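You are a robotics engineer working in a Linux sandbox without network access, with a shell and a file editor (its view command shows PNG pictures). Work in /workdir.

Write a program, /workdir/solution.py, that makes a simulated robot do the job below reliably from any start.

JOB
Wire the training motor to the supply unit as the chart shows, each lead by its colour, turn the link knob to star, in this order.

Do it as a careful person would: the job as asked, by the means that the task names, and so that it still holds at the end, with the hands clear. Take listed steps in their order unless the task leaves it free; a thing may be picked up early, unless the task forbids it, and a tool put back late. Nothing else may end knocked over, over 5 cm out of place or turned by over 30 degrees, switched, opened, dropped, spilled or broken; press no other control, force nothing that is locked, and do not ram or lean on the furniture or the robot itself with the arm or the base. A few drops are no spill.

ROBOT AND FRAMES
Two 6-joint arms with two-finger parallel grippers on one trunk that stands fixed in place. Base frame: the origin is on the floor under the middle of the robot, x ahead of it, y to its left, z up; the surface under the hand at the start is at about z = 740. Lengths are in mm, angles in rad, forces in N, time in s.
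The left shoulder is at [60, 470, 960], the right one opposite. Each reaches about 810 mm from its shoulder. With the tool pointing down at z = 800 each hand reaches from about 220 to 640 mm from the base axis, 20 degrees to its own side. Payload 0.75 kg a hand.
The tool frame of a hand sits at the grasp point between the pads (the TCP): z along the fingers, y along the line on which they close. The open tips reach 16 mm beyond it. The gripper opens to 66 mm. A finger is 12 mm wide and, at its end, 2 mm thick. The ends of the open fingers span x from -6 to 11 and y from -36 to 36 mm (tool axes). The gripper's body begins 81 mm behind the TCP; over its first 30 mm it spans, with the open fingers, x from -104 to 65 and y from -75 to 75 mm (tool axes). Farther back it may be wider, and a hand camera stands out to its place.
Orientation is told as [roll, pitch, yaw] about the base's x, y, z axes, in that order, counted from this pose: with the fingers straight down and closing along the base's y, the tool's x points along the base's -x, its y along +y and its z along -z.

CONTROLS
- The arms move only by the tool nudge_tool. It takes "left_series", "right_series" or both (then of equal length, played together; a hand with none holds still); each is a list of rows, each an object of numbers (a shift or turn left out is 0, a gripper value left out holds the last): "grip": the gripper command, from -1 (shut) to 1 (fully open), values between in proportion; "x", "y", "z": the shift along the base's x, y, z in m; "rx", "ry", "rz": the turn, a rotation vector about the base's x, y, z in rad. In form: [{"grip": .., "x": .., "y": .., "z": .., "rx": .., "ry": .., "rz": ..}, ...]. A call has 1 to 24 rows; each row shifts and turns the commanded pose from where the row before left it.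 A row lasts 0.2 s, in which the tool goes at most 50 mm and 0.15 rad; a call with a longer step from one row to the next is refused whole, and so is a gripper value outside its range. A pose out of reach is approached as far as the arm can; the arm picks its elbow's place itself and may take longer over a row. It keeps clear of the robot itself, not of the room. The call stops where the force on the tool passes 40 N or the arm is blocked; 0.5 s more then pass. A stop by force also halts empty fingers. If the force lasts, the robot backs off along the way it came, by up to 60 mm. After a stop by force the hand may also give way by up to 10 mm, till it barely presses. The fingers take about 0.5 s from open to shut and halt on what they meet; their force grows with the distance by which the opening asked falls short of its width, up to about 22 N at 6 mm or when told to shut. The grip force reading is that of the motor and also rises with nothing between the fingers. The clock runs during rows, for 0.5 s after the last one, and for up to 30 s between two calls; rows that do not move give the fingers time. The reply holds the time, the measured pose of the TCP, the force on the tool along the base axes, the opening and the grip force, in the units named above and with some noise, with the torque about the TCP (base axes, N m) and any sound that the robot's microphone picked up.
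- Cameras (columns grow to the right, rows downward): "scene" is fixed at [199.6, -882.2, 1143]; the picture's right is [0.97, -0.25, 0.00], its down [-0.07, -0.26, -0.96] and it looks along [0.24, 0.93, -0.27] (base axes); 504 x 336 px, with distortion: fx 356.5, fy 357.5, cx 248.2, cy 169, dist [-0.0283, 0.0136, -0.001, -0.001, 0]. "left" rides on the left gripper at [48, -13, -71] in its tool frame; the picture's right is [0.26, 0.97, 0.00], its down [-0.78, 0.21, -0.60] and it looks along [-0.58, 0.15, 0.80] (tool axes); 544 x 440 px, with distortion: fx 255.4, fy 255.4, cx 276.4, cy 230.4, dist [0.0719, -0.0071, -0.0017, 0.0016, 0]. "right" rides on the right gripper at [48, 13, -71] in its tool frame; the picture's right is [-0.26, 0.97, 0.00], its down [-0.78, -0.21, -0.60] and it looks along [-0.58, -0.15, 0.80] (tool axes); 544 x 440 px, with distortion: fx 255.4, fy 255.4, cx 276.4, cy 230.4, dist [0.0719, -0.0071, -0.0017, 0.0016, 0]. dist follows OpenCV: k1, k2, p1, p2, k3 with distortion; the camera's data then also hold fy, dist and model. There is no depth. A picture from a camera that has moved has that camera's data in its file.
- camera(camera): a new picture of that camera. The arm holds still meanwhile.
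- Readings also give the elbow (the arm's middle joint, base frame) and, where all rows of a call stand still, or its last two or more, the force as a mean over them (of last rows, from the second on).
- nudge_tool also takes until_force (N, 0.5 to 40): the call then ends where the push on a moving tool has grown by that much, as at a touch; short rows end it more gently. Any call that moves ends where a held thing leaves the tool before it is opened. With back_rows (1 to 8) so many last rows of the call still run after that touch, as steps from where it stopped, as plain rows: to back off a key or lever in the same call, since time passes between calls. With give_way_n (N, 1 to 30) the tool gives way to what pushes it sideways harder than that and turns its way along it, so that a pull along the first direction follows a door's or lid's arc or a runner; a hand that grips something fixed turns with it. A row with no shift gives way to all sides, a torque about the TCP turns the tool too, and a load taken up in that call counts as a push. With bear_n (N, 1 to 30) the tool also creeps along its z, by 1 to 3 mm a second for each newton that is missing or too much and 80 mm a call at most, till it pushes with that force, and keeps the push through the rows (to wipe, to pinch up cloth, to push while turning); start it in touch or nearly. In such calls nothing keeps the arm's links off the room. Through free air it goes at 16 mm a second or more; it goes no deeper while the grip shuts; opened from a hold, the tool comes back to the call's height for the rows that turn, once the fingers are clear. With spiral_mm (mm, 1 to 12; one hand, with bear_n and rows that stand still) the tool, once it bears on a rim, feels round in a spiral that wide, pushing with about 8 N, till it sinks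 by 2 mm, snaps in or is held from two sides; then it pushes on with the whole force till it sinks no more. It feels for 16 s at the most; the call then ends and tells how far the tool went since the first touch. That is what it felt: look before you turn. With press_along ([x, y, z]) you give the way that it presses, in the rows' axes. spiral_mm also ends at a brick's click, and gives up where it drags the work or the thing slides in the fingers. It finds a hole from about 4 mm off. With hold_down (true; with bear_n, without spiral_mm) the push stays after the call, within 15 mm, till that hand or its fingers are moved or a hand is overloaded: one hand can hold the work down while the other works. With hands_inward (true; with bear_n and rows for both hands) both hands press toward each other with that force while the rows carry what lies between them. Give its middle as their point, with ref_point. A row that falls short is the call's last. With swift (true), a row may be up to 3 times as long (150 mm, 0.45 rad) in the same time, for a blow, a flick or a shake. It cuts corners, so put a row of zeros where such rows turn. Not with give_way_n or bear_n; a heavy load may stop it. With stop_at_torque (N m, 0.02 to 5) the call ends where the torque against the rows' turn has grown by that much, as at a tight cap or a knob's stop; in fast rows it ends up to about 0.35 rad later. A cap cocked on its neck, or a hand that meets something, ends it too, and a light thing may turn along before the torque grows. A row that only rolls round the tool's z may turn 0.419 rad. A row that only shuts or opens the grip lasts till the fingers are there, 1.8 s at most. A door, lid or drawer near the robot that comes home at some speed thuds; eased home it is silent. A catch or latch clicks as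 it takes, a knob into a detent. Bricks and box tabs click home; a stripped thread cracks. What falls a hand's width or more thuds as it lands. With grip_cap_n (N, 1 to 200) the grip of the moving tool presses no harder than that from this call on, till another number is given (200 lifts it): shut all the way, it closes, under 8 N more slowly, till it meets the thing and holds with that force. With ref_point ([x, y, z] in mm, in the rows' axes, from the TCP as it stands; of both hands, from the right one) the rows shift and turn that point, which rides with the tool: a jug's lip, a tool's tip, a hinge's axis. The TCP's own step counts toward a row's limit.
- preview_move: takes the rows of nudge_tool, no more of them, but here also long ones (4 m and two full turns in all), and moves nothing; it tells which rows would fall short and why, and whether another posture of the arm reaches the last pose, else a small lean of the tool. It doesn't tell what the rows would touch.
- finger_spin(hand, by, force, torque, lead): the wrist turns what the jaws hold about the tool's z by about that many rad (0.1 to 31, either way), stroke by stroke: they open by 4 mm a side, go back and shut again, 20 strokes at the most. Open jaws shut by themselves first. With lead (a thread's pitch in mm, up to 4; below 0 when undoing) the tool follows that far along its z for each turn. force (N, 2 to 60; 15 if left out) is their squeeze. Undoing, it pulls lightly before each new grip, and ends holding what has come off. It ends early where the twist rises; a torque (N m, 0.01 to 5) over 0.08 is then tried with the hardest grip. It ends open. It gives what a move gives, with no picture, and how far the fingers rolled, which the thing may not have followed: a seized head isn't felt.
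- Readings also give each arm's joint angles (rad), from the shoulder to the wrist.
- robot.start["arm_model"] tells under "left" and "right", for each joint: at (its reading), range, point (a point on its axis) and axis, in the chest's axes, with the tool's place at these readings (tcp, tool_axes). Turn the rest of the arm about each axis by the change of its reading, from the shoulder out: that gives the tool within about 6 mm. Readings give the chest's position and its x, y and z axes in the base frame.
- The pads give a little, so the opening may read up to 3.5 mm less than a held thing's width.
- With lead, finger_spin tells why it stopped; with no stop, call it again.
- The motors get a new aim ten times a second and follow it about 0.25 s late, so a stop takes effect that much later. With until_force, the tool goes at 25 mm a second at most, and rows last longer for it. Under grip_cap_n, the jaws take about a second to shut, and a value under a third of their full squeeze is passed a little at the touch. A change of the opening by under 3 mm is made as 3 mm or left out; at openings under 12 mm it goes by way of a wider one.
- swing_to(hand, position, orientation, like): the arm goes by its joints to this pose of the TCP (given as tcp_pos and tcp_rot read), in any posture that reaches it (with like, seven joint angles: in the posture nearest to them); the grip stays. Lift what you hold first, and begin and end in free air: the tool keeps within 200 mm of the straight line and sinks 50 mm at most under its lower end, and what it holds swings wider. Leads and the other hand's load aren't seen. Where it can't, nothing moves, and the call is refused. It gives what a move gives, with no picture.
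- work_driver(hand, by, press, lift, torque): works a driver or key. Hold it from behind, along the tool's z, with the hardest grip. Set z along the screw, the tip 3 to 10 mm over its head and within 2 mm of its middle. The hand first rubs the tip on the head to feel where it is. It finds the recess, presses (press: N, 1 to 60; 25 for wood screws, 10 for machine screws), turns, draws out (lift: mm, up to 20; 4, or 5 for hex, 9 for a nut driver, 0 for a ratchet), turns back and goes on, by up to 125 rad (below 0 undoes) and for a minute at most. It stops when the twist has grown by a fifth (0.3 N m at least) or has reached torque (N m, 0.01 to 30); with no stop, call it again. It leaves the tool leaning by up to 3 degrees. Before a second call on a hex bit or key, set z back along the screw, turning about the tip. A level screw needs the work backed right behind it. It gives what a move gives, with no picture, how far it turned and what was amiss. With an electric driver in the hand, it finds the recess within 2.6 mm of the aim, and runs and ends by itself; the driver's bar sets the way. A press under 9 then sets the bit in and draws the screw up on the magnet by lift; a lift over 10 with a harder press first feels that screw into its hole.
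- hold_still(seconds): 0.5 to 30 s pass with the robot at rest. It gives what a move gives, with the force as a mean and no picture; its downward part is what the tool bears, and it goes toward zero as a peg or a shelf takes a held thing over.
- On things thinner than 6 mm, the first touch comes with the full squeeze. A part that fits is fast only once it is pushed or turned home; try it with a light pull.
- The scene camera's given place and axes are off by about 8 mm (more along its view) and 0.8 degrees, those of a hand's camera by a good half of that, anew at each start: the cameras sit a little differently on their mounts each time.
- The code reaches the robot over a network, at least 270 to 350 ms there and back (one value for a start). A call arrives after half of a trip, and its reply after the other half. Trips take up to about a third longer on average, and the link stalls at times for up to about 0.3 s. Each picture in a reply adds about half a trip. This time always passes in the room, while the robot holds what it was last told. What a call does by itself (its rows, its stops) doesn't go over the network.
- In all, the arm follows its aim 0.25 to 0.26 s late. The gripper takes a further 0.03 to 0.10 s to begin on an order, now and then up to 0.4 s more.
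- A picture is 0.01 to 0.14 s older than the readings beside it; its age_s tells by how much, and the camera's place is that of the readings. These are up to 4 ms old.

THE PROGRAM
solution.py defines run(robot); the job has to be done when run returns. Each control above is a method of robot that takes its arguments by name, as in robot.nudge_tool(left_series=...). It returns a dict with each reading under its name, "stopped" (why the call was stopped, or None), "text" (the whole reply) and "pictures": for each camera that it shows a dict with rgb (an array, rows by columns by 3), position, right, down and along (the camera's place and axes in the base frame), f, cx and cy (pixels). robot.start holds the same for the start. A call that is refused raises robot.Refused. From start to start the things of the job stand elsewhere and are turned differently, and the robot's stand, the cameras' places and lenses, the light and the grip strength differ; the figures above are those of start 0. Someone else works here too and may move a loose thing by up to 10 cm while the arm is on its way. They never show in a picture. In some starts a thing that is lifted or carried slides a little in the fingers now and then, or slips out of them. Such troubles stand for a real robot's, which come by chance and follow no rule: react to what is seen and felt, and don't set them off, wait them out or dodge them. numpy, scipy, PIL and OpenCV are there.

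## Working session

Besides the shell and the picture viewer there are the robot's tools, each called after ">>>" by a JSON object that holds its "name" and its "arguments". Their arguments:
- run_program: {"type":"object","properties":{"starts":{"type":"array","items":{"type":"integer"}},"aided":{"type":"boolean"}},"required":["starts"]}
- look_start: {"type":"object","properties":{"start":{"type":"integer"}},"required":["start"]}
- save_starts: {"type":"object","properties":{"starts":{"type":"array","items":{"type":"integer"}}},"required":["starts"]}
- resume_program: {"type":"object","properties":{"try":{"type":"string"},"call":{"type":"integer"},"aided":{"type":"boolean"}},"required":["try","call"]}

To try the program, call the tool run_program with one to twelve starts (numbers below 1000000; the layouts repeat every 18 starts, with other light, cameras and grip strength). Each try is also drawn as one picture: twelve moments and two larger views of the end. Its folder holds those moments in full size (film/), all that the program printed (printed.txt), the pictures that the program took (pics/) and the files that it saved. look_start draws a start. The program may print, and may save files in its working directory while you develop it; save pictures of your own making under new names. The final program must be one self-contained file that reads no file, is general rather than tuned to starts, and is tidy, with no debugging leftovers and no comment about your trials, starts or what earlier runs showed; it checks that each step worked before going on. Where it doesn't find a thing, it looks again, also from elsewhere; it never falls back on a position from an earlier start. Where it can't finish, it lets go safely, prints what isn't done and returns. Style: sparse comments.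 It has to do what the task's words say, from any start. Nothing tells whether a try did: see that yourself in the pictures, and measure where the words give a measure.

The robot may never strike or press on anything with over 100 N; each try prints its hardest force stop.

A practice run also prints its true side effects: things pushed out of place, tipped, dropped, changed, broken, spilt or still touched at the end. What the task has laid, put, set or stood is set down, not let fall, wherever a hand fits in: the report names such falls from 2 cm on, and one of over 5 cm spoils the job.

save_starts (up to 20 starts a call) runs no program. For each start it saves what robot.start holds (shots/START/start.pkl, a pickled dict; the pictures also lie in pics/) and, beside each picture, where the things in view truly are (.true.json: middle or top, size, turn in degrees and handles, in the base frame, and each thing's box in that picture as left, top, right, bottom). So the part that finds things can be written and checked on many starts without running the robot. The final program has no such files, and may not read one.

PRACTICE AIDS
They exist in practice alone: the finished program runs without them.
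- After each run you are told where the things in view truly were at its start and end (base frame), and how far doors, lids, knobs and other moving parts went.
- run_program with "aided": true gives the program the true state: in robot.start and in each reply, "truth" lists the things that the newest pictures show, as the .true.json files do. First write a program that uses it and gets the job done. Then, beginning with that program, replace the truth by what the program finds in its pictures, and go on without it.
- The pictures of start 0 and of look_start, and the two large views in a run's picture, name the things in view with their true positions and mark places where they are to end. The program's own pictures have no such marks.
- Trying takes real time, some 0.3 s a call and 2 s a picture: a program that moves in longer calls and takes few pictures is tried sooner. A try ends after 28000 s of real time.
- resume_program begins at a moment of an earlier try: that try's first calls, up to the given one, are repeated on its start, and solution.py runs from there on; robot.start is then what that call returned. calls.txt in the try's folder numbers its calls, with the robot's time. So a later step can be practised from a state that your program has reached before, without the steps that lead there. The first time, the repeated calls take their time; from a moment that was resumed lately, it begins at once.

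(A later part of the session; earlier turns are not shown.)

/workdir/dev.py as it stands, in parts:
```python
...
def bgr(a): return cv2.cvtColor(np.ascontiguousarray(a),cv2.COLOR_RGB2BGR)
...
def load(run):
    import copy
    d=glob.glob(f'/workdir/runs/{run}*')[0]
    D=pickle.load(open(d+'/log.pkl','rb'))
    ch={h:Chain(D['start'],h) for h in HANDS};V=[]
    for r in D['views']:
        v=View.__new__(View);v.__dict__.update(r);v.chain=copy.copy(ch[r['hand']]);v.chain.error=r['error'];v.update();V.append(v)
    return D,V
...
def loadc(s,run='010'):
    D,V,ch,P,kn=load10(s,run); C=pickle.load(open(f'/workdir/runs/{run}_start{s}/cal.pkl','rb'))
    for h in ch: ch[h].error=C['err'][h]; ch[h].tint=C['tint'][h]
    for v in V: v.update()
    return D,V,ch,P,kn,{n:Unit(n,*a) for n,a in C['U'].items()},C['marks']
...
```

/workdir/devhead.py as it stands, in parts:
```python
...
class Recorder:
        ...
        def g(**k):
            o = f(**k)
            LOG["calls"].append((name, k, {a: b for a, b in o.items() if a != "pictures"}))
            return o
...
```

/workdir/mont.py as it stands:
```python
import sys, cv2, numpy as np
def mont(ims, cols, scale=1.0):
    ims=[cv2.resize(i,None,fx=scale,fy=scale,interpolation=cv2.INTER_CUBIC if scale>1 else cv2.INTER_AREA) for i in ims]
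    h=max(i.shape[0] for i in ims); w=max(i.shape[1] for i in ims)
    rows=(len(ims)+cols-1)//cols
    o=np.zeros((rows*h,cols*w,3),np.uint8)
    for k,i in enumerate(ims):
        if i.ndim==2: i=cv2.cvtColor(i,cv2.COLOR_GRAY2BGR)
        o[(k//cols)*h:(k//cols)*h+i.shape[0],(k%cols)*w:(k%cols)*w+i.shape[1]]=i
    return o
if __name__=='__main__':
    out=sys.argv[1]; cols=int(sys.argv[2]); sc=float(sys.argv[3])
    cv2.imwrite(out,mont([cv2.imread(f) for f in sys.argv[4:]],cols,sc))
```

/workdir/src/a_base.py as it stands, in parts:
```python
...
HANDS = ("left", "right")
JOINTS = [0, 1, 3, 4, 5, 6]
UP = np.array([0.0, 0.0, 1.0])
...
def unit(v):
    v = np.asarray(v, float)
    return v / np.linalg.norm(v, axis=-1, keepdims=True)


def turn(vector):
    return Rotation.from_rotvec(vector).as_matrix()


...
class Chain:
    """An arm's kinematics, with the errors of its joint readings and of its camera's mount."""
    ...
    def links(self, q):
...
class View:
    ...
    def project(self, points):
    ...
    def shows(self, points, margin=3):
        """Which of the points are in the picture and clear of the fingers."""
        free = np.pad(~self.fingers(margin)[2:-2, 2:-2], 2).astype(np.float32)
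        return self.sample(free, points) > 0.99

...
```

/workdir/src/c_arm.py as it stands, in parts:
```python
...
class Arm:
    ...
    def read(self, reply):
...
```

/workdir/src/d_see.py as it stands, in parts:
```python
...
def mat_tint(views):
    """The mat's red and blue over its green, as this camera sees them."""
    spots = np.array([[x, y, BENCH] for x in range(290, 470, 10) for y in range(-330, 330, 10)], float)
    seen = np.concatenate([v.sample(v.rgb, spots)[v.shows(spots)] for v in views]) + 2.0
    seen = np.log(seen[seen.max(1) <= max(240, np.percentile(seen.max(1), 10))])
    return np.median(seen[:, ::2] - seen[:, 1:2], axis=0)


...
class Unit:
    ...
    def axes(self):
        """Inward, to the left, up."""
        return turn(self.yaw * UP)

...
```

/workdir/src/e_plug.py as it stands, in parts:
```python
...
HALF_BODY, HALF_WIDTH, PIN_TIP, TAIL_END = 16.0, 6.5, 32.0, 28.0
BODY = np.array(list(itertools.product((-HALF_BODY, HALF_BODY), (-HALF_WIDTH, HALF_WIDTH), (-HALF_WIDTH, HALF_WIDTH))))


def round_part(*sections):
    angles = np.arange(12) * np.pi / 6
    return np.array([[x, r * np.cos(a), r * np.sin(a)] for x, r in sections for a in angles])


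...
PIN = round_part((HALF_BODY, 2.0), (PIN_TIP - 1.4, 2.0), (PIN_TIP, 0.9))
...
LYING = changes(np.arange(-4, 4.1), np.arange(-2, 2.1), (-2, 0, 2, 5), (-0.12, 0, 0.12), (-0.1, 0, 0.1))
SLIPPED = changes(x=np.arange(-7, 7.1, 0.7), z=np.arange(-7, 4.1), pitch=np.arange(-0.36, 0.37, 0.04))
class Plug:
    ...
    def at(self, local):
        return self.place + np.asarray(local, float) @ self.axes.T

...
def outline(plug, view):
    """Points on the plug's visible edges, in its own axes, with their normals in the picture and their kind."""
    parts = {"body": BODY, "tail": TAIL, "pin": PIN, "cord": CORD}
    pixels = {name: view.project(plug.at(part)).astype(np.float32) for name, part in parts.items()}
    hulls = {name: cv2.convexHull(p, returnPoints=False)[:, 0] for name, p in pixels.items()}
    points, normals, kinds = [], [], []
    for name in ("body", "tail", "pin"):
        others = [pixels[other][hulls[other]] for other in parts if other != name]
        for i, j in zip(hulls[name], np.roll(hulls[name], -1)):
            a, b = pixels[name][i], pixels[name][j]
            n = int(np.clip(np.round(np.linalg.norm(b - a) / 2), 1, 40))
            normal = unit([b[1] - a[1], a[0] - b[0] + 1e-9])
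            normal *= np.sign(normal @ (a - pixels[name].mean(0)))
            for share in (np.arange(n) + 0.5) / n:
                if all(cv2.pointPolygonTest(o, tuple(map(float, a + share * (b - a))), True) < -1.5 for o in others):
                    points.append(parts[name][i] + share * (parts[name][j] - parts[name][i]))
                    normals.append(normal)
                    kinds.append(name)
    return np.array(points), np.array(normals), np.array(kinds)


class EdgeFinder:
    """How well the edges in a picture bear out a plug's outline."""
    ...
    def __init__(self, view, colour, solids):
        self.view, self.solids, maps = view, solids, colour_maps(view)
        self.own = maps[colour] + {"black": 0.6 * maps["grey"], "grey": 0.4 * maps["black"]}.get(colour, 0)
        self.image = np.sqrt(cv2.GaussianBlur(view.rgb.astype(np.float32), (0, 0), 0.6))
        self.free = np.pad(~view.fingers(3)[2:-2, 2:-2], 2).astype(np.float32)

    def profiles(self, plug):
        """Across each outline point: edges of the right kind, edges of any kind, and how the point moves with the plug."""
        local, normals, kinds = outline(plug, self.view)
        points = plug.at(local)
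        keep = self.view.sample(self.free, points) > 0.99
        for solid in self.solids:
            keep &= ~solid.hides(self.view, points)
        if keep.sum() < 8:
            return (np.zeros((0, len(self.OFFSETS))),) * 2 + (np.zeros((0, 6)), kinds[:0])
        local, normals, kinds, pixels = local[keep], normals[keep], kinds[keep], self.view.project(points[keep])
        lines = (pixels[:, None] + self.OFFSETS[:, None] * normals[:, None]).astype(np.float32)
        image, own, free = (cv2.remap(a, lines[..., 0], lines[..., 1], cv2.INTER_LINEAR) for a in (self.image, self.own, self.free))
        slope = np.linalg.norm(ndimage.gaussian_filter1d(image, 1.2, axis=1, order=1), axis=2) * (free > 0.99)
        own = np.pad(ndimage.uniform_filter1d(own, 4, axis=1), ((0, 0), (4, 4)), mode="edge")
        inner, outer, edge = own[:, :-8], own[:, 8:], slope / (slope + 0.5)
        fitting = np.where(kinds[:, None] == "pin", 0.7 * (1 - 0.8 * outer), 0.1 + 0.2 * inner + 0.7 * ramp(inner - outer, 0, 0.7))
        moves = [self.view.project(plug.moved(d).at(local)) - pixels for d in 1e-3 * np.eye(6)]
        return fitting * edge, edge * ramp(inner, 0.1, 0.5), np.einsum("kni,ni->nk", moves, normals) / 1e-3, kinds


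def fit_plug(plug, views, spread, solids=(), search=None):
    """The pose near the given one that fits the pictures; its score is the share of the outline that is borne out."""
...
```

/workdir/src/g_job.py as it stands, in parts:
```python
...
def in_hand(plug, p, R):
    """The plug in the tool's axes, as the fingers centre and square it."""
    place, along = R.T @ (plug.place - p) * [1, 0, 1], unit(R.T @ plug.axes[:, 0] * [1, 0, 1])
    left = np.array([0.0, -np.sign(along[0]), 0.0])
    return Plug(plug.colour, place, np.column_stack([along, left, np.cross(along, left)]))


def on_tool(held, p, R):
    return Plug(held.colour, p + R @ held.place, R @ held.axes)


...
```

View /workdir/v/a.png

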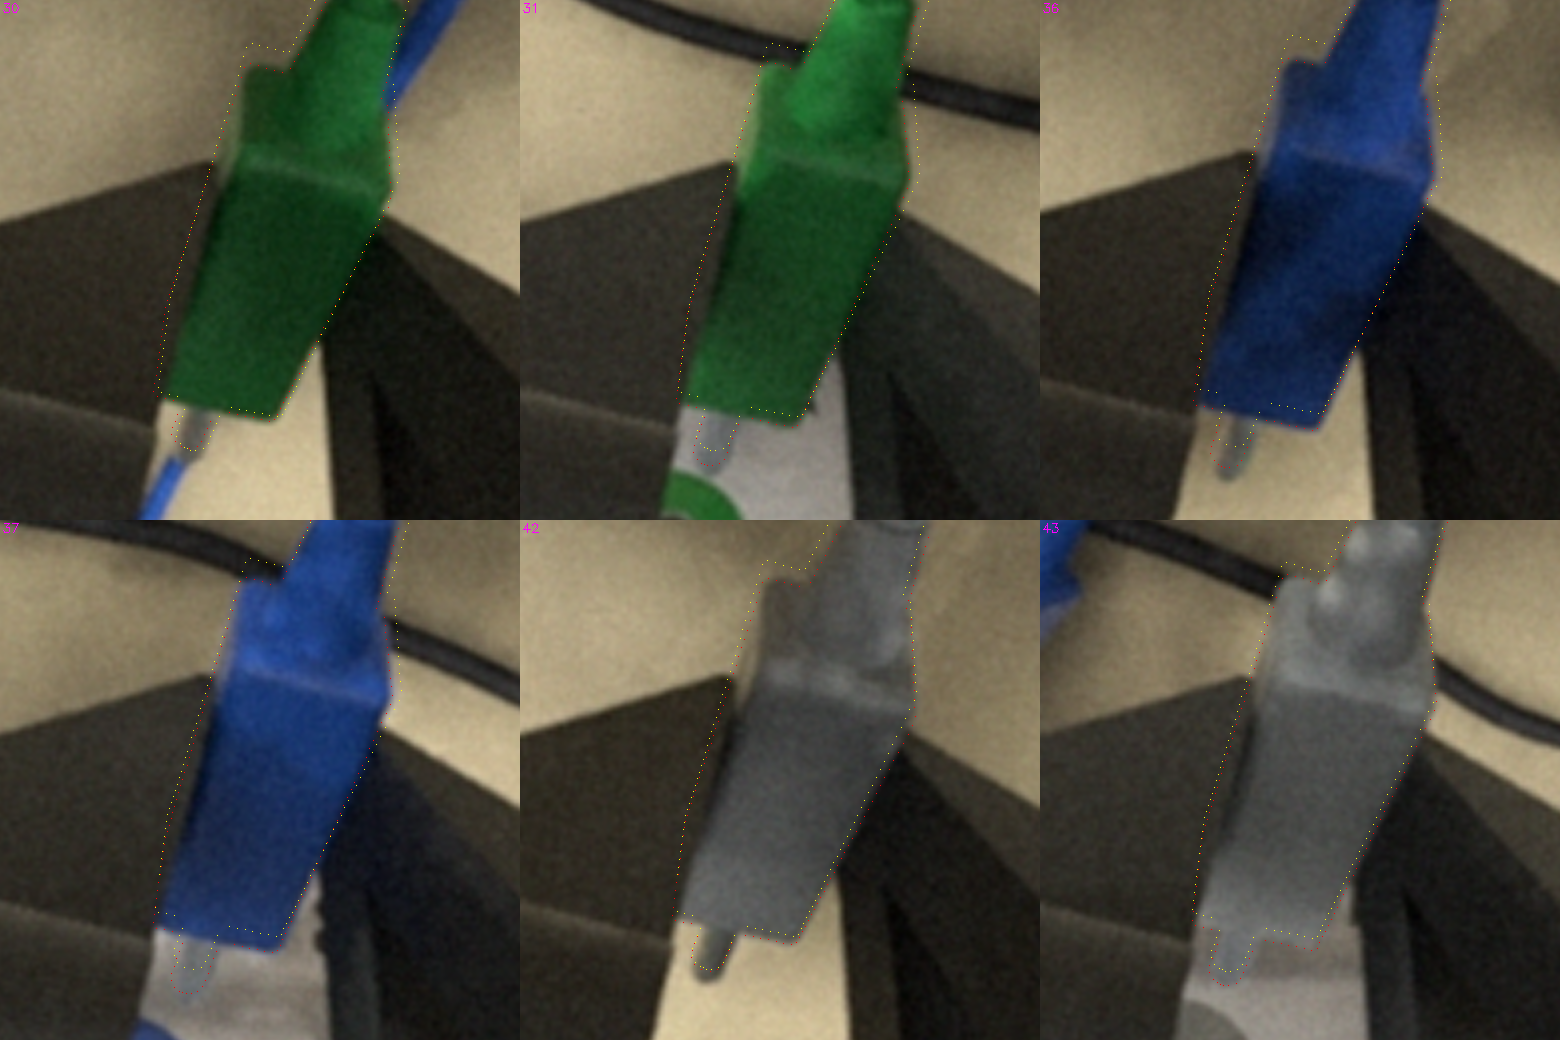

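```bash
cd /workdir && cat t22.py | head -50; python - <<'EOF'
exec(open('/workdir/dev.py').read())
D,V=load('010_start0'); print([v.tag for v in V])
EOF
```

```text
exec(open('dev.py').read())
ims=[]
for s in map(int,sys.argv[2:]):
    D,V,ch,P,kn,U,M=loadc(s); S=[v for v in V if v.tag in('survey',)]; sol=[u.solid(5) for u in U.values()]; h=U['motor'].middle[2]-48+7.5
    m=BenchMap(S,sol,(190,-540),(640,540),h); out=''; good=[]
    for c in COLOURS:
        bad=0
        for p in m.plugs(c):
            d=min((np.linalg.norm((q-8*e-p.place)[:2]),e@p.axes[:,0]) for n,q,e in P if n==c)
            if d[0]<16 and d[1]>.9: out+=f'{p.score:.2f} '; good.append(p)
            else: bad=max(bad,p.score)
        out+=f'({bad:.2f}) | '
    print(s,out); out=''
    for v in V:
        if v.tag.startswith('plug'):
            c=v.tag.split()[1]; p0=min([p for p in good if p.colour==c],key=lambda p:np.linalg.norm(p.place-v.tcp))
            m=BenchMap([v],sol,p0.place[:2]-90,p0.place[:2]+90,h); ps=m.plugs(c)
            p=fit_plug(ps[0] if ps else p0,[v],[3,3,3,.1,.1,.15],[u.solid() for u in U.values()])
            out+=f"{ps[0].score if ps else 0:.2f}/{p.score:.2f} "
            ims.append(crop(v,p,f"{s} {p.score:.2f} z{p.place[2]-h+1:.1f} p{np.degrees(p.axes[2,0]):.0f} r{np.degrees(p.axes[2,1]):.0f}",48))
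    print('   ',out)
cv2.imwrite(sys.argv[1],mont(ims,10,1))
['survey', 'survey', 'survey', 'survey', 'survey', 'survey', 'survey', 'survey', 'survey', 'survey', 'survey', 'survey', 'survey', 'survey', 'survey', 'survey', 'survey', 'survey', 'survey', 'survey', 'survey', 'survey', 'aimed', 'aimed', 'aimed', 'aimed', 'plug brown plug', 'plug black plug', 'plug grey plug', 'plug blue plug', 'plug green plug', 'aimed', 'aimed', 'aimed', 'plug brown plug', 'plug black plug', 'plug grey plug', 'plug blue plug', 'plug green plug']
```

```bash
cd /workdir && python - <<'EOF'
import re
s=open('src/e_plug.py').read()
s=s.replace('''BODY = np.array(list(itertools.product((-HALF_BODY, HALF_BODY), (-HALF_WIDTH, HALF_WIDTH), (-HALF_WIDTH, HALF_WIDTH))))
''','''BODY = np.array([corner * (np.array([HALF_BODY, HALF_WIDTH, HALF_WIDTH]) - 0.9 * (1 - axis))
                 for corner in itertools.product((-1, 1), repeat=3) for axis in np.eye(3)])
''')
s=s.replace('''        self.image = np.sqrt(cv2.GaussianBlur(view.rgb.astype(np.float32), (0, 0), 0.6))
        self.free''','''        self.image = cv2.GaussianBlur(view.rgb.astype(np.float32), (0, 0), 0.6)
        self.free''')
s=s.replace('''        own = np.pad(ndimage.uniform_filter1d(own, 4, axis=1), ((0, 0), (4, 4)), mode="edge")
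        inner, outer, edge = own[:, :-8], own[:, 8:], slope / (slope + 0.5)
''','''        level = np.sqrt(image.mean((1, 2)))[:, None]
        own = np.pad(ndimage.uniform_filter1d(own, 4, axis=1), ((0, 0), (4, 4)), mode="edge")
        inner, outer, edge = own[:, :-8], own[:, 8:], slope / (slope + 0.9 * level + 1e-6)
''')
s=s.replace('''            n = int(np.clip(np.round(np.linalg.norm(b - a) / 2), 1, 40))
''','''            n = int(min(np.round(np.linalg.norm(b - a) / 2 + 0.2), 40))
''')
open('src/e_plug.py','w').write(s)
EOF
cat > t27.py <<'EOF'
exec(open('dev.py').read())
def setmodel(c=0.9,hw=6.5,front=16,rear=16,t0=4.5,t1=3.0,tip=32):
    global BODY,TAIL,PIN
    BODY=np.array([np.array([front if k[0]>0 else -rear,k[1]*hw,k[2]*hw])-np.array(k)*c*(1-a) for k in itertools.product((-1,1),repeat=3) for a in np.eye(3)])
    TAIL=round_part((-rear,t0),(-28,t1)); PIN=round_part((16,2.),(tip-1.4,2.),(tip,.9))
D,V=load('013')
t={h:mat_tint([v for v in V[:22] if v.hand==h]) for h in HANDS}
for v in V: v.chain.tint=t[v.hand]
sets=[]
for c,i,pl in (('green',28,(450.4,105,747.3)),('blue',34,(440.1,249.9,747.3)),('grey',40,(316.6,136.8,745))):
    T=D['truth']; ce=min([np.array(t['centre']) for t in T if t['name']==c+' plug'],key=lambda q:np.linalg.norm(q-pl))
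    e=min([t for t in T if t['name']==c+' lead'][0]['corners'],key=lambda q:np.linalg.norm(q-ce)); d=unit(ce-e)
    sets.append((Plug(c,pl,turn(UP*np.arctan2(d[1],d[0]))),V[i],V[i+1],V[i+2],V[i+3]))
for kw in [dict(c=0),dict(c=.6),dict(c=.9),dict(c=1.2),dict(c=.9,t0=4.2,t1=2.7),dict(c=.9,t0=4,t1=2.5)]:
    setmodel(**kw); print(kw)
    for p0,a,n,h1,h2 in sets:
        sp=[5,5,8,.1,.12,.15]
        ps=[fit_plug(fit_plug(p0,vs,sp,(),LYING),vs,sp) for vs in ([a],[n],[a,n])]
        print('  ',p0.colour,*[f'{p.place} p{np.degrees(p.axes[2,0]):5.1f} r{np.degrees(p.axes[2,1]):5.1f} {p.score:.2f} |' for p in ps])
EOF
python t27.py
```

```text
{'c': 0}
   green [450.38 105.12 743.52] p  1.0 r -3.5 0.99 | [448.65 107.73 743.71] p  2.0 r  4.7 0.98 | [450.02 104.45 747.68] p -1.5 r  5.9 0.92 |
   blue [440.48 249.43 743.34] p  1.4 r  0.2 1.00 | [439.26 252.14 744.67] p -0.6 r  5.4 1.00 | [440.   250.11 747.26] p -4.2 r  5.0 0.97 |
   grey [316.57 138.7  729.79] p  4.5 r  0.7 1.00 | [315.5  139.24 742.08] p  1.7 r  4.5 0.98 | [316.24 137.59 743.93] p -0.2 r  2.4 0.87 |
{'c': 0.6}
   green [450.47 104.69 745.13] p  0.6 r -3.3 1.00 | [449.21 106.31 745.73] p  1.1 r  5.3 0.99 | [450.12 104.41 748.21] p -1.4 r  5.4 0.96 |
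   blue [440.49 249.32 743.96] p  1.2 r  0.1 1.00 | [439.45 251.14 745.82] p -0.6 r  5.8 1.00 | [440.06 249.38 748.09] p -3.7 r  5.6 0.99 |
   grey [316.6  138.66 730.42] p  4.4 r  0.3 1.00 | [315.87 138.25 743.7 ] p  0.3 r  5.3 0.98 | [316.46 136.76 744.92] p  0.1 r  2.4 0.89 |
{'c': 0.9}
   green [450.52 104.44 746.25] p  0.0 r -3.2 1.00 | [449.46 105.83 746.66] p  0.3 r  5.8 0.98 | [450.52 104.27 748.38] p -0.7 r -1.1 0.90 |
   blue [440.5  249.27 744.61] p  0.3 r  0.1 1.00 | [439.81 250.63 746.68] p -0.9 r  3.3 1.00 | [440.14 249.05 748.48] p -2.7 r  5.4 1.00 |
   grey [316.63 138.43 730.93] p  3.5 r  0.2 1.00 | [316.06 137.54 744.48] p -0.0 r  5.7 0.95 | [316.5  136.3  745.37] p  0.2 r  3.3 0.91 |
{'c': 1.2}
   green [450.57 104.25 747.38] p -1.0 r -3.1 1.00 | [449.64 105.45 747.48] p -0.7 r  6.5 0.98 | [450.55 103.99 748.63] p -0.5 r -1.4 0.91 |
   blue [440.53 249.04 745.66] p -0.7 r  0.0 1.00 | [439.77 250.35 747.1 ] p -0.2 r  4.7 1.00 | [440.18 248.79 748.84] p -2.0 r  5.5 0.99 |
   grey [316.68 138.17 731.6 ] p  3.0 r -0.0 1.00 | [316.22 137.05 745.25] p -1.0 r  6.0 0.97 | [316.54 136.35 745.73] p -0.5 r  3.0 0.93 |
{'c': 0.9, 't0': 4.2, 't1': 2.7}
   green [450.62 103.95 747.83] p  0.0 r -2.6 1.00 | [449.89 104.54 748.09] p -0.4 r  6.9 1.00 | [450.24 103.87 748.84] p -0.9 r  5.9 0.98 |
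   blue [440.55 248.62 746.35] p  0.4 r  0.1 1.00 | [439.88 249.86 747.28] p -0.1 r  4.7 1.00 | [440.21 248.71 748.63] p -1.5 r  4.8 0.99 |
   grey [316.67 138.23 731.55] p  3.8 r  0.1 1.00 | [316.3  136.6  745.16] p  0.2 r  6.3 0.96 | [316.61 135.91 745.66] p  0.3 r  3.3 0.90 |
{'c': 0.9, 't0': 4, 't1': 2.5}
   green [450.67 103.68 748.66] p  0.4 r -2.4 1.00 | [449.89 104.4  748.22] p -0.5 r  7.3 0.95 | [450.27 103.66 749.08] p -1.0 r  6.3 0.98 |
   blue [440.57 248.31 747.15] p  0.4 r  0.1 1.00 | [439.93 249.57 747.54] p -0.1 r  4.9 1.00 | [440.22 248.59 748.67] p -1.1 r  4.9 0.99 |
   grey [316.7  138.18 731.68] p  3.9 r -0.1 1.00 | [316.43 136.09 745.6 ] p -0.0 r  6.6 0.98 | [316.65 135.75 745.8 ] p  0.3 r  3.2 0.90 |
```

```bash
cd /workdir && cat > t28.py <<'EOF'
exec(open('dev.py').read())
D0=pickle.load(open('runs/013_start8/log.pkl','rb')); ch=Chain(D0['start'],'left')
def show(calls):
    for i,(n,k,o) in calls:
        if n!='nudge_tool': continue
        q=np.array(o['left_joint angles'])[JOINTS]; p,R,pts,ax=ch.links(q)
        tau=-(np.cross(ax,p-pts)@np.array(o['left_contact_force'])/1000+ax@np.array(o['left_moment']))
        ux=np.cross(ax,p+R@[-30,0,24]-pts)[:,0]/1000
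        print(i+1,q,np.array(o['left_tcp_pos']),'tau',tau,'F0 %.1f'%(tau[0]/ux[0]),'rest',tau-ux*tau[0]/ux[0])
np.set_printoptions(precision=3)
show(list(enumerate(D0['calls']))[75:90]); print()
show(list(enumerate(D0['calls']))[141:156]); print()
show(enumerate(pickle.load(open('runs/014_start8/log.pkl','rb'))['calls']))
print(np.linalg.norm(ch.tcp-ch.points[4]), np.linalg.norm(ch.points[2]-ch.points[1]), np.linalg.norm(ch.points[4]-ch.points[2]))
EOF
python t28.py | sed 's/  */ /g'
```

```text
76 [0.815 0.918 1.012 0.045 0.845 0.848] [485.4 9.3 803. ] tau [-0.635 -0.932 -3.205 -0.091 -2.377 0.033] F0 1.4 rest [ 0. -0.77 -2.917 0.068 -2.181 0.034]
77 [0.806 0.927 0.993 0.042 0.85 0.841] [491. 10.7 803.2] tau [-0.357 0.182 -0.689 -0.083 -0.709 -0.055] F0 0.8 rest [ 0. 0.274 -0.527 0.006 -0.597 -0.054]
78 [0.805 0.932 0.984 0.044 0.857 0.84 ] [492.3 11. 803.1] tau [-0.126 -1.203 -3.479 0.004 -2.462 -0.01 ] F0 0.3 rest [ 0. -1.17 -3.422 0.035 -2.423 -0.01 ]
79 [0.799 0.946 0.955 0.044 0.873 0.838] [497. 10.8 803.3] tau [-0.085 -1.112 -3.337 0.034 -2.429 -0.023] F0 0.2 rest [ 0. -1.09 -3.298 0.055 -2.403 -0.023]
80 [0.794 0.951 0.944 0.059 0.878 0.824] [498.8 10.7 803.7] tau [-0.385 -1.329 -3.469 -0.036 -2.489 -0.065] F0 0.8 rest [ 0. -1.228 -3.295 0.061 -2.366 -0.064]
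81 [0.796 0.956 0.939 0.051 0.88 0.827] [499.4 10.6 802.1] tau [-0.444 -1.509 -3.673 -0.091 -2.619 0.022] F0 1.0 rest [ 0. -1.393 -3.473 0.022 -2.478 0.023]
82 [0.796 0.963 0.923 0.052 0.894 0.827] [499.4 10.1 802.2] tau [-1.488 -2.088 -4.466 -0.309 -3.123 -0.026] F0 3.2 rest [ 0. -1.699 -3.803 0.073 -2.652 -0.024]
83 [0.794 0.965 0.922 0.058 0.894 0.819] [499.7 10. 802.3] tau [-2.445 -2.031 -4.06 -0.633 -2.932 -0.128] F0 5.3 rest [ 0. -1.387 -2.967 -0.008 -2.152 -0.125]
84 [0.794 0.97 0.913 0.058 0.901 0.819] [500.5 9.8 801.7] tau [-3.746 -2.229 -3.6 -1.027 -2.393 -0.123] F0 8.1 rest [ 0. -1.24 -1.931 -0.064 -1.198 -0.118]
85 [0.794 0.97 0.913 0.056 0.897 0.817] [500.9 9.7 801.4] tau [-4.677 -2.389 -2.047 -1.428 -1.165 -0.107] F0 10.1 rest [ 0. -1.158 0.032 -0.231 0.321 -0.102]
86 [0.791 0.976 0.902 0.045 0.899 0.813] [504.5 10.2 801.6] tau [-5.534 -5.43 -7.31 -1.508 -4.476 -0.062] F0 11.9 rest [-0. -3.967 -4.852 -0.088 -2.725 -0.058]
87 [0.785 0.984 0.88 0.044 0.908 0.812] [509.3 10.7 803.8] tau [-6.265 -4.162 -6.392 -1.718 -4.292 -0.115] F0 13.5 rest [ 0. -2.516 -3.631 -0.105 -2.303 -0.11 ]
88 [0.784 1. 0.845 0.047 0.934 0.803] [511.3 10.1 804. ] tau [-8.092 -3.705 -7.107 -2.265 -5.26 -0.149] F0 17.4 rest [ 0. -1.587 -3.609 -0.151 -2.687 -0.146]
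89 [0.784 1.005 0.834 0.045 0.944 0.799] [511.6 10.2 803.5] tau [ 0.327 3.472 3.713 0.091 2.015 -0.038] F0 -0.7 rest [ 0. 3.387 3.573 0.004 1.911 -0.038]
90 [0.784 1.005 0.836 0.044 0.942 0.799] [511.5 10.2 803.5] tau [-0.146 3.373 3.619 0.053 1.956 0.035] F0 0.3 rest [0. 3.411 3.682 0.092 2.002 0.035]

142 [ 0.784 0.84 1.147 -0.145 0.995 0.873] [481.3 85. 799.8] tau [-0.231 -0.84 -3.21 -0.302 -2.244 -0.119] F0 0.6 rest [ 0. -0.765 -3.068 -0.221 -2.161 -0.118]
143 [ 0.773 0.84 1.143 -0.134 0.984 0.855] [486.2 85.7 800.5] tau [ 0.172 -0.934 -3.004 -0.133 -2.146 -0.086] F0 -0.4 rest [ 0. -0.991 -3.111 -0.192 -2.209 -0.086]
144 [ 0.768 0.843 1.136 -0.148 0.983 0.855] [490.9 87.3 801.8] tau [-0.256 -1.201 -3.481 -0.233 -2.397 0.033] F0 0.7 rest [ 0. -1.117 -3.322 -0.145 -2.303 0.034]
145 [ 0.766 0.859 1.103 -0.141 1.007 0.855] [493.2 85.9 801.3] tau [-0.331 -1.156 -3.436 -0.288 -2.342 -0.087] F0 0.9 rest [ 0. -1.047 -3.233 -0.173 -2.219 -0.087]
146 [ 0.764 0.866 1.093 -0.14 1.012 0.852] [495.2 85.9 801.1] tau [-0.046 -0.616 -3.118 -0.192 -2.331 -0.041] F0 0.1 rest [ 0. -0.601 -3.09 -0.176 -2.314 -0.041]
147 [ 0.759 0.869 1.086 -0.133 1.014 0.833] [496.8 86.2 800.9] tau [ 0.656 -1.504 -3.545 0.002 -2.365 -0.065] F0 -1.7 rest [ 0. -1.724 -3.948 -0.225 -2.612 -0.065]
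148 [ 0.759 0.874 1.079 -0.136 1.016 0.833] [498. 86.2 800.1] tau [-0.162 -1.07 -3.556 -0.277 -2.579 0.006] F0 0.4 rest [ 0. -1.015 -3.456 -0.221 -2.518 0.006]
149 [ 0.759 0.878 1.072 -0.136 1.019 0.833] [498.5 86. 799.7] tau [-1.831 -1.927 -3.871 -0.843 -2.451 -0.079] F0 4.8 rest [ 0. -1.312 -2.753 -0.209 -1.763 -0.078]
150 [ 0.759 0.881 1.066 -0.14 1.025 0.834] [498.9 86.2 798.9] tau [-1.975 -3.8 -5.786 -1.085 -3.315 -0.106] F0 5.1 rest [ 0. -3.137 -4.581 -0.397 -2.572 -0.105]
151 [ 0.757 0.888 1.054 -0.145 1.025 0.831] [502.1 86. 798.6] tau [-2.567 -4.238 -4.454 -1.298 -2.211 -0.008] F0 6.7 rest [ 0. -3.375 -2.897 -0.408 -1.25 -0.007]
152 [ 0.75 0.899 1.035 -0.147 1.025 0.822] [507.8 86.6 798.8] tau [-4.411 -5.399 -7.082 -1.931 -3.809 0.061] F0 11.5 rest [ 0. -3.903 -4.408 -0.412 -2.148 0.063]
153 [ 0.75 0.909 1.016 -0.148 1.04 0.822] [509.4 86. 798.6] tau [-5.841 -5.667 -8.489 -2.507 -4.941 -0.129] F0 15.2 rest [ 0. -3.682 -4.977 -0.481 -2.736 -0.127]
154 [ 0.745 0.923 0.99 -0.15 1.052 0.813] [513.9 86.1 798.7] tau [-6.721 -6.808 -9.103 -2.626 -5.048 0.006] F0 17.5 rest [ 0. -4.507 -5.084 -0.292 -2.495 0.007]
155 [ 0.745 0.932 0.97 -0.147 1.07 0.808] [514.4 85.4 798.6] tau [-8.046 -5.299 -8.644 -2.976 -5.455 -0.115] F0 20.9 rest [ 0. -2.552 -3.882 -0.163 -2.385 -0.114]
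156 [ 0.747 0.932 0.969 -0.148 1.073 0.808] [514. 85.5 798.4] tau [-0.212 1.653 0.71 0.09 -0.019 -0.022] F0 0.5 rest [ 0. 1.725 0.835 0.164 0.061 -0.022]

1 [0.784 1.005 0.836 0.045 0.944 0.798] [511.4 10.1 803.7] tau [-3.609 -1.614 -1.825 -0.979 -1.157 -0.057] F0 7.8 rest [ 0. -0.665 -0.268 -0.027 -0.008 -0.056]
2 [0.784 1.005 0.834 0.044 0.944 0.799] [511.5 10.1 803.7] tau [-4.486 -1.186 -1.074 -1.36 -0.703 -0.026] F0 9.7 rest [ 0. -0.012 0.856 -0.178 0.723 -0.025]
3 [0.784 1.005 0.834 0.042 0.944 0.799] [511.4 10.1 803.8] tau [-5.247 -4.726 -5.994 -1.474 -3.693 -0.064] F0 11.3 rest [ 0. -3.352 -3.737 -0.091 -2.028 -0.063]
4 [0.784 1.005 0.834 0.042 0.944 0.799] [511.5 10. 803.8] tau [-6.397 -3.304 -4.574 -1.774 -2.97 -0.106] F0 13.8 rest [ 0. -1.629 -1.821 -0.087 -0.94 -0.105]
5 [0.784 1.005 0.833 0.042 0.944 0.799] [511.6 10. 803.7] tau [-7.377 -2.231 -2.151 -2.171 -1.33 -0.131] F0 15.9 rest [ 0. -0.304 1.017 -0.226 1.009 -0.131]
6 [0.784 1.007 0.831 0.04 0.946 0.798] [511.6 10. 803.8] tau [-7.589 -3.332 -4.29 -2.288 -2.916 -0.208] F0 16.3 rest [ 0. -1.341 -1.026 -0.283 -0.509 -0.208]
7 [0.785 1.011 0.822 0.038 0.956 0.799] [511.6 9.9 803.9] tau [-8.646 -7.166 -9.496 -2.519 -6.018 -0.173] F0 18.6 rest [ 0. -4.897 -5.795 -0.214 -3.277 -0.173]
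8 [0.785 1.012 0.822 0.035 0.953 0.799] [512.8 9.9 803.7] tau [-9.133 -0.802 -1.055 -2.416 -0.774 -0.257] F0 19.7 rest [ 0. 1.599 2.856 0.015 2.114 -0.259]
9 [0.782 1.012 0.822 0.03 0.942 0.799] [515.3 10.4 803.9] tau [-10.322 -7.113 -7.653 -2.955 -4.302 -0.19 ] F0 22.2 rest [ 0. -4.406 -3.234 -0.235 -1.054 -0.192]
10 [0.784 1.009 0.833 0.028 0.932 0.808] [515.1 10.7 803.5] tau [-0.08 2.951 3.548 0.061 2.116 -0.039] F0 0.2 rest [ 0. 2.973 3.582 0.082 2.141 -0.039]
199.7598057668259 305.84288450117646 300.006983252057
```

```bash
cd /workdir && python - <<'EOF'
import json,glob,numpy as np
for s in range(18):
    T=json.load(open(glob.glob(f'shots/{s}/pics/*scene.true.json')[0])) if glob.glob(f'shots/{s}/pics/*scene.true.json') else json.load(open(glob.glob(f'shots/{s}/*scene*.true.json')[0]))
    T=T if isinstance(T,list) else T.get('things',T)
    k=[t for t in T if t['name']=='link knob']
    if k:
        x,y,z=k[0]['pivot']; print(s,k[0]['pivot'],round(np.hypot(x-60,y+470)),end=' | ')
EOF
```

```text
0 [582.0, -120.0, 820.0] 628 | 1 [582.0, -170.0, 820.0] 602 | 2 [582.0, -120.0, 820.0] 628 | 3 [582.0, -170.0, 820.0] 602 | 4 [532.0, -220.0, 820.0] 534 | 5 [532.0, -70.0, 820.0] 619 | 6 [582.0, -120.0, 820.0] 628 | 7 [582.0, -120.0, 820.0] 628 | 8 [582.0, -170.0, 820.0] 602 | 9 [582.0, -220.0, 820.0] 579 | 10 [582.0, -20.0, 820.0] 689 | 11 [582.0, -20.0, 820.0] 689 | 12 [582.0, -20.0, 820.0] 689 | 13 [582.0, -220.0, 820.0] 579 | 14 [582.0, -220.0, 820.0] 579 | 15 [582.0, -120.0, 820.0] 628 | 16 [532.0, -120.0, 820.0] 588 | 17 [532.0, -220.0, 820.0] 534 | 
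```

```bash
cd /workdir && python - <<'EOF'
exec(open('/workdir/dev.py').read())
ims=[]
for s in (0,3,5):
    D,V,ch,P,kn,U,M=loadc(s)
    for v in V:
        if v.tag=='aimed':
            k=U['motor'].middle+U['motor'].axes@[55,0,45]
            if v.shows(k[None])[0] and np.linalg.norm(v.place-k)<200:
                c=v.project(k); im=cv2.resize(bgr(v.rgb),None,fx=3,fy=3,interpolation=cv2.INTER_CUBIC)
                ims.append(cv2.getRectSubPix(im,(520,400),tuple(map(float,c*3)))); print(s,v.hand,np.linalg.norm(v.place-k),unit(v.place-k))
cv2.imwrite('v/a.png',mont(ims[:6],3,1))
EOF
```

```text
0 right 155.0769614829579 [-0.65 -0.36  0.67]
3 right 158.35241401159914 [-0.68 -0.3   0.67]
5 right 154.90190095812733 [-0.64 -0.37  0.68]
```

View /workdir/v/a.png

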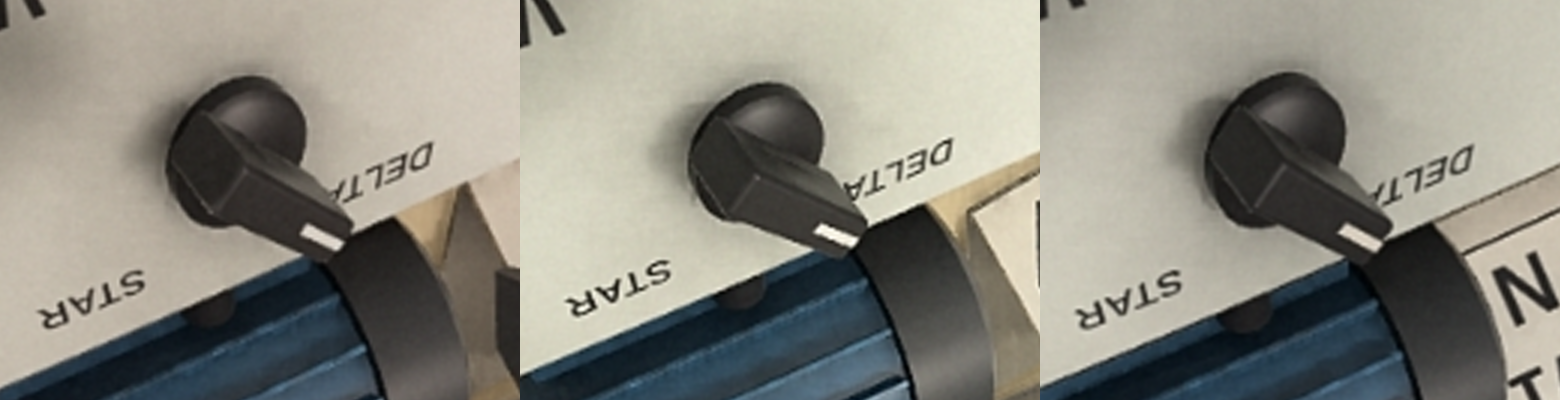

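```bash
cd /workdir && cat >> t27.py <<'EOF'
EOF
python - <<'EOF'
import re
s=open('/workdir/t27.py').read()
s=s[:s.index('for kw in')]
s+='''
def resid(p,vs):
    out=[]
    for v in vs:
        st,pl,J,k=EdgeFinder(v,p.colour,()).profiles(p); o=EdgeFinder.OFFSETS
        near=st*np.exp(-.5*(o/1.5)**2); peak=o[near.argmax(1)]; w=(st*(np.abs(o-peak[:,None])<=1.5))**4
        out.append(np.c_[w@o/(w.sum(1)+1e-12),near.max(1)])
    return np.vstack(out)
def cost(x,show=False):
    setmodel(c=x[0],hw=x[1],front=x[2],t0=x[3],t1=x[4],tip=x[5]); tot=[]
    for (p0,a,n,h1,h2),ini in zip(sets,init):
        p=fit_plug(ini[0],[a,n],[5,5,8,.02,.05,.15]); tot.append(resid(p,[a,n]))
        txt=f'{p.colour} {p.place} p{np.degrees(p.axes[2,0]):.1f}'
        o=D['calls'][h1.call-3][2]; arm=Arm.__new__(Arm); arm.hand='left'; arm.chain=h1.chain; arm.read(o)
        ref=in_hand(p,*arm.pose)
        for h,i0 in zip((h1,h2),ini[1:]):
            q=fit_plug(i0,[h],[3,.4,3,.02,.12,.02]); tot.append(resid(q,[h])); g=Plug('',h.tool.T@(q.place-h.tcp),h.tool.T@q.axes)
            txt+=f' | body {(g.place-ref.place)@ref.axes} tip {(g.at([32,0,0])-ref.at([32,0,0]))@ref.axes}'
        if show: print(txt)
    r=np.vstack(tot); return np.sum(r[:,1]*np.log(1+(r[:,0]/.5)**2))/r[:,1].sum()
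x=np.array([1.1,6.5,16,4.1,2.6,32.]); setmodel(c=1.1,t0=4.1,t1=2.6)
init=[[fit_plug(p0,[a,n],[5,5,8,.02,.05,.15],(),LYING)]+[fit_plug(on_tool(Plug(p0.colour,*h.held),h.tcp,h.tool),[h],[3,.4,3,.02,.12,.02],search=SLIPPED) for h in (h1,h2)] for p0,a,n,h1,h2 in sets]
b=cost(x,True); print(b)
for st in (.4,.2,.1):
    for i in range(6):
        for sg in (1,-1):
            while True:
                y=x.copy(); y[i]+=sg*st; c=cost(y)
                if c<b: x,b=y,c
                else: break
    print(x,b)
cost(x,True)
'''
open('/workdir/t27.py','w').write(s)
EOF
time python t27.py
```

```text
green [450.58 103.72 749.03] p-0.8 | body [ 1.81 -0.19 -0.58] tip [ 1.8  -0.81 -0.29] | body [ 2.42  0.03 -1.37] tip [ 2.22 -0.29  2.27]
blue [440.31 248.58 748.67] p-0.5 | body [ 2.2  -0.06  0.02] tip [ 2.15 -0.4   1.68] | body [ 1.7  -0.05  0.05] tip [ 1.58 -0.23  2.76]
grey [316.86 135.4  746.19] p0.2 | body [ 0.57 -0.06  1.27] tip [ 0.57 -0.34  1.01] | body [-0.01 -0.14  1.64] tip [-0.04 -0.36  2.95]
0.5190443373718171
[ 1.1  6.5 16.4  4.5  2.6 31.6] 0.44567436269430094
[ 1.1  6.5 16.4  4.5  2.6 31.6] 0.44567436269430094
[ 1.1  6.5 16.4  4.5  2.5 31.5] 0.44291574772332615
green [450.55 103.75 748.74] p-0.1 | body [ 2.06 -0.05 -0.86] tip [ 2.05 -0.62 -0.94] | body [ 2.58  0.14 -1.52] tip [ 2.44 -0.09  1.44]
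blue [440.27 248.65 748.45] p-0.7 | body [ 2.51  0.12 -0.46] tip [ 2.46 -0.17  1.36] | body [ 1.98  0.08 -0.26] tip [1.89 0.02 2.14]
grey [316.79 135.66 745.88] p0.6 | body [0.44 0.03 1.28] tip [ 0.43 -0.17  0.53] | body [ 0.04 -0.05  1.43] tip [ 0.02 -0.24  2.51]
real	0m14.526s
user	0m15.314s
sys	0m0.147s
```

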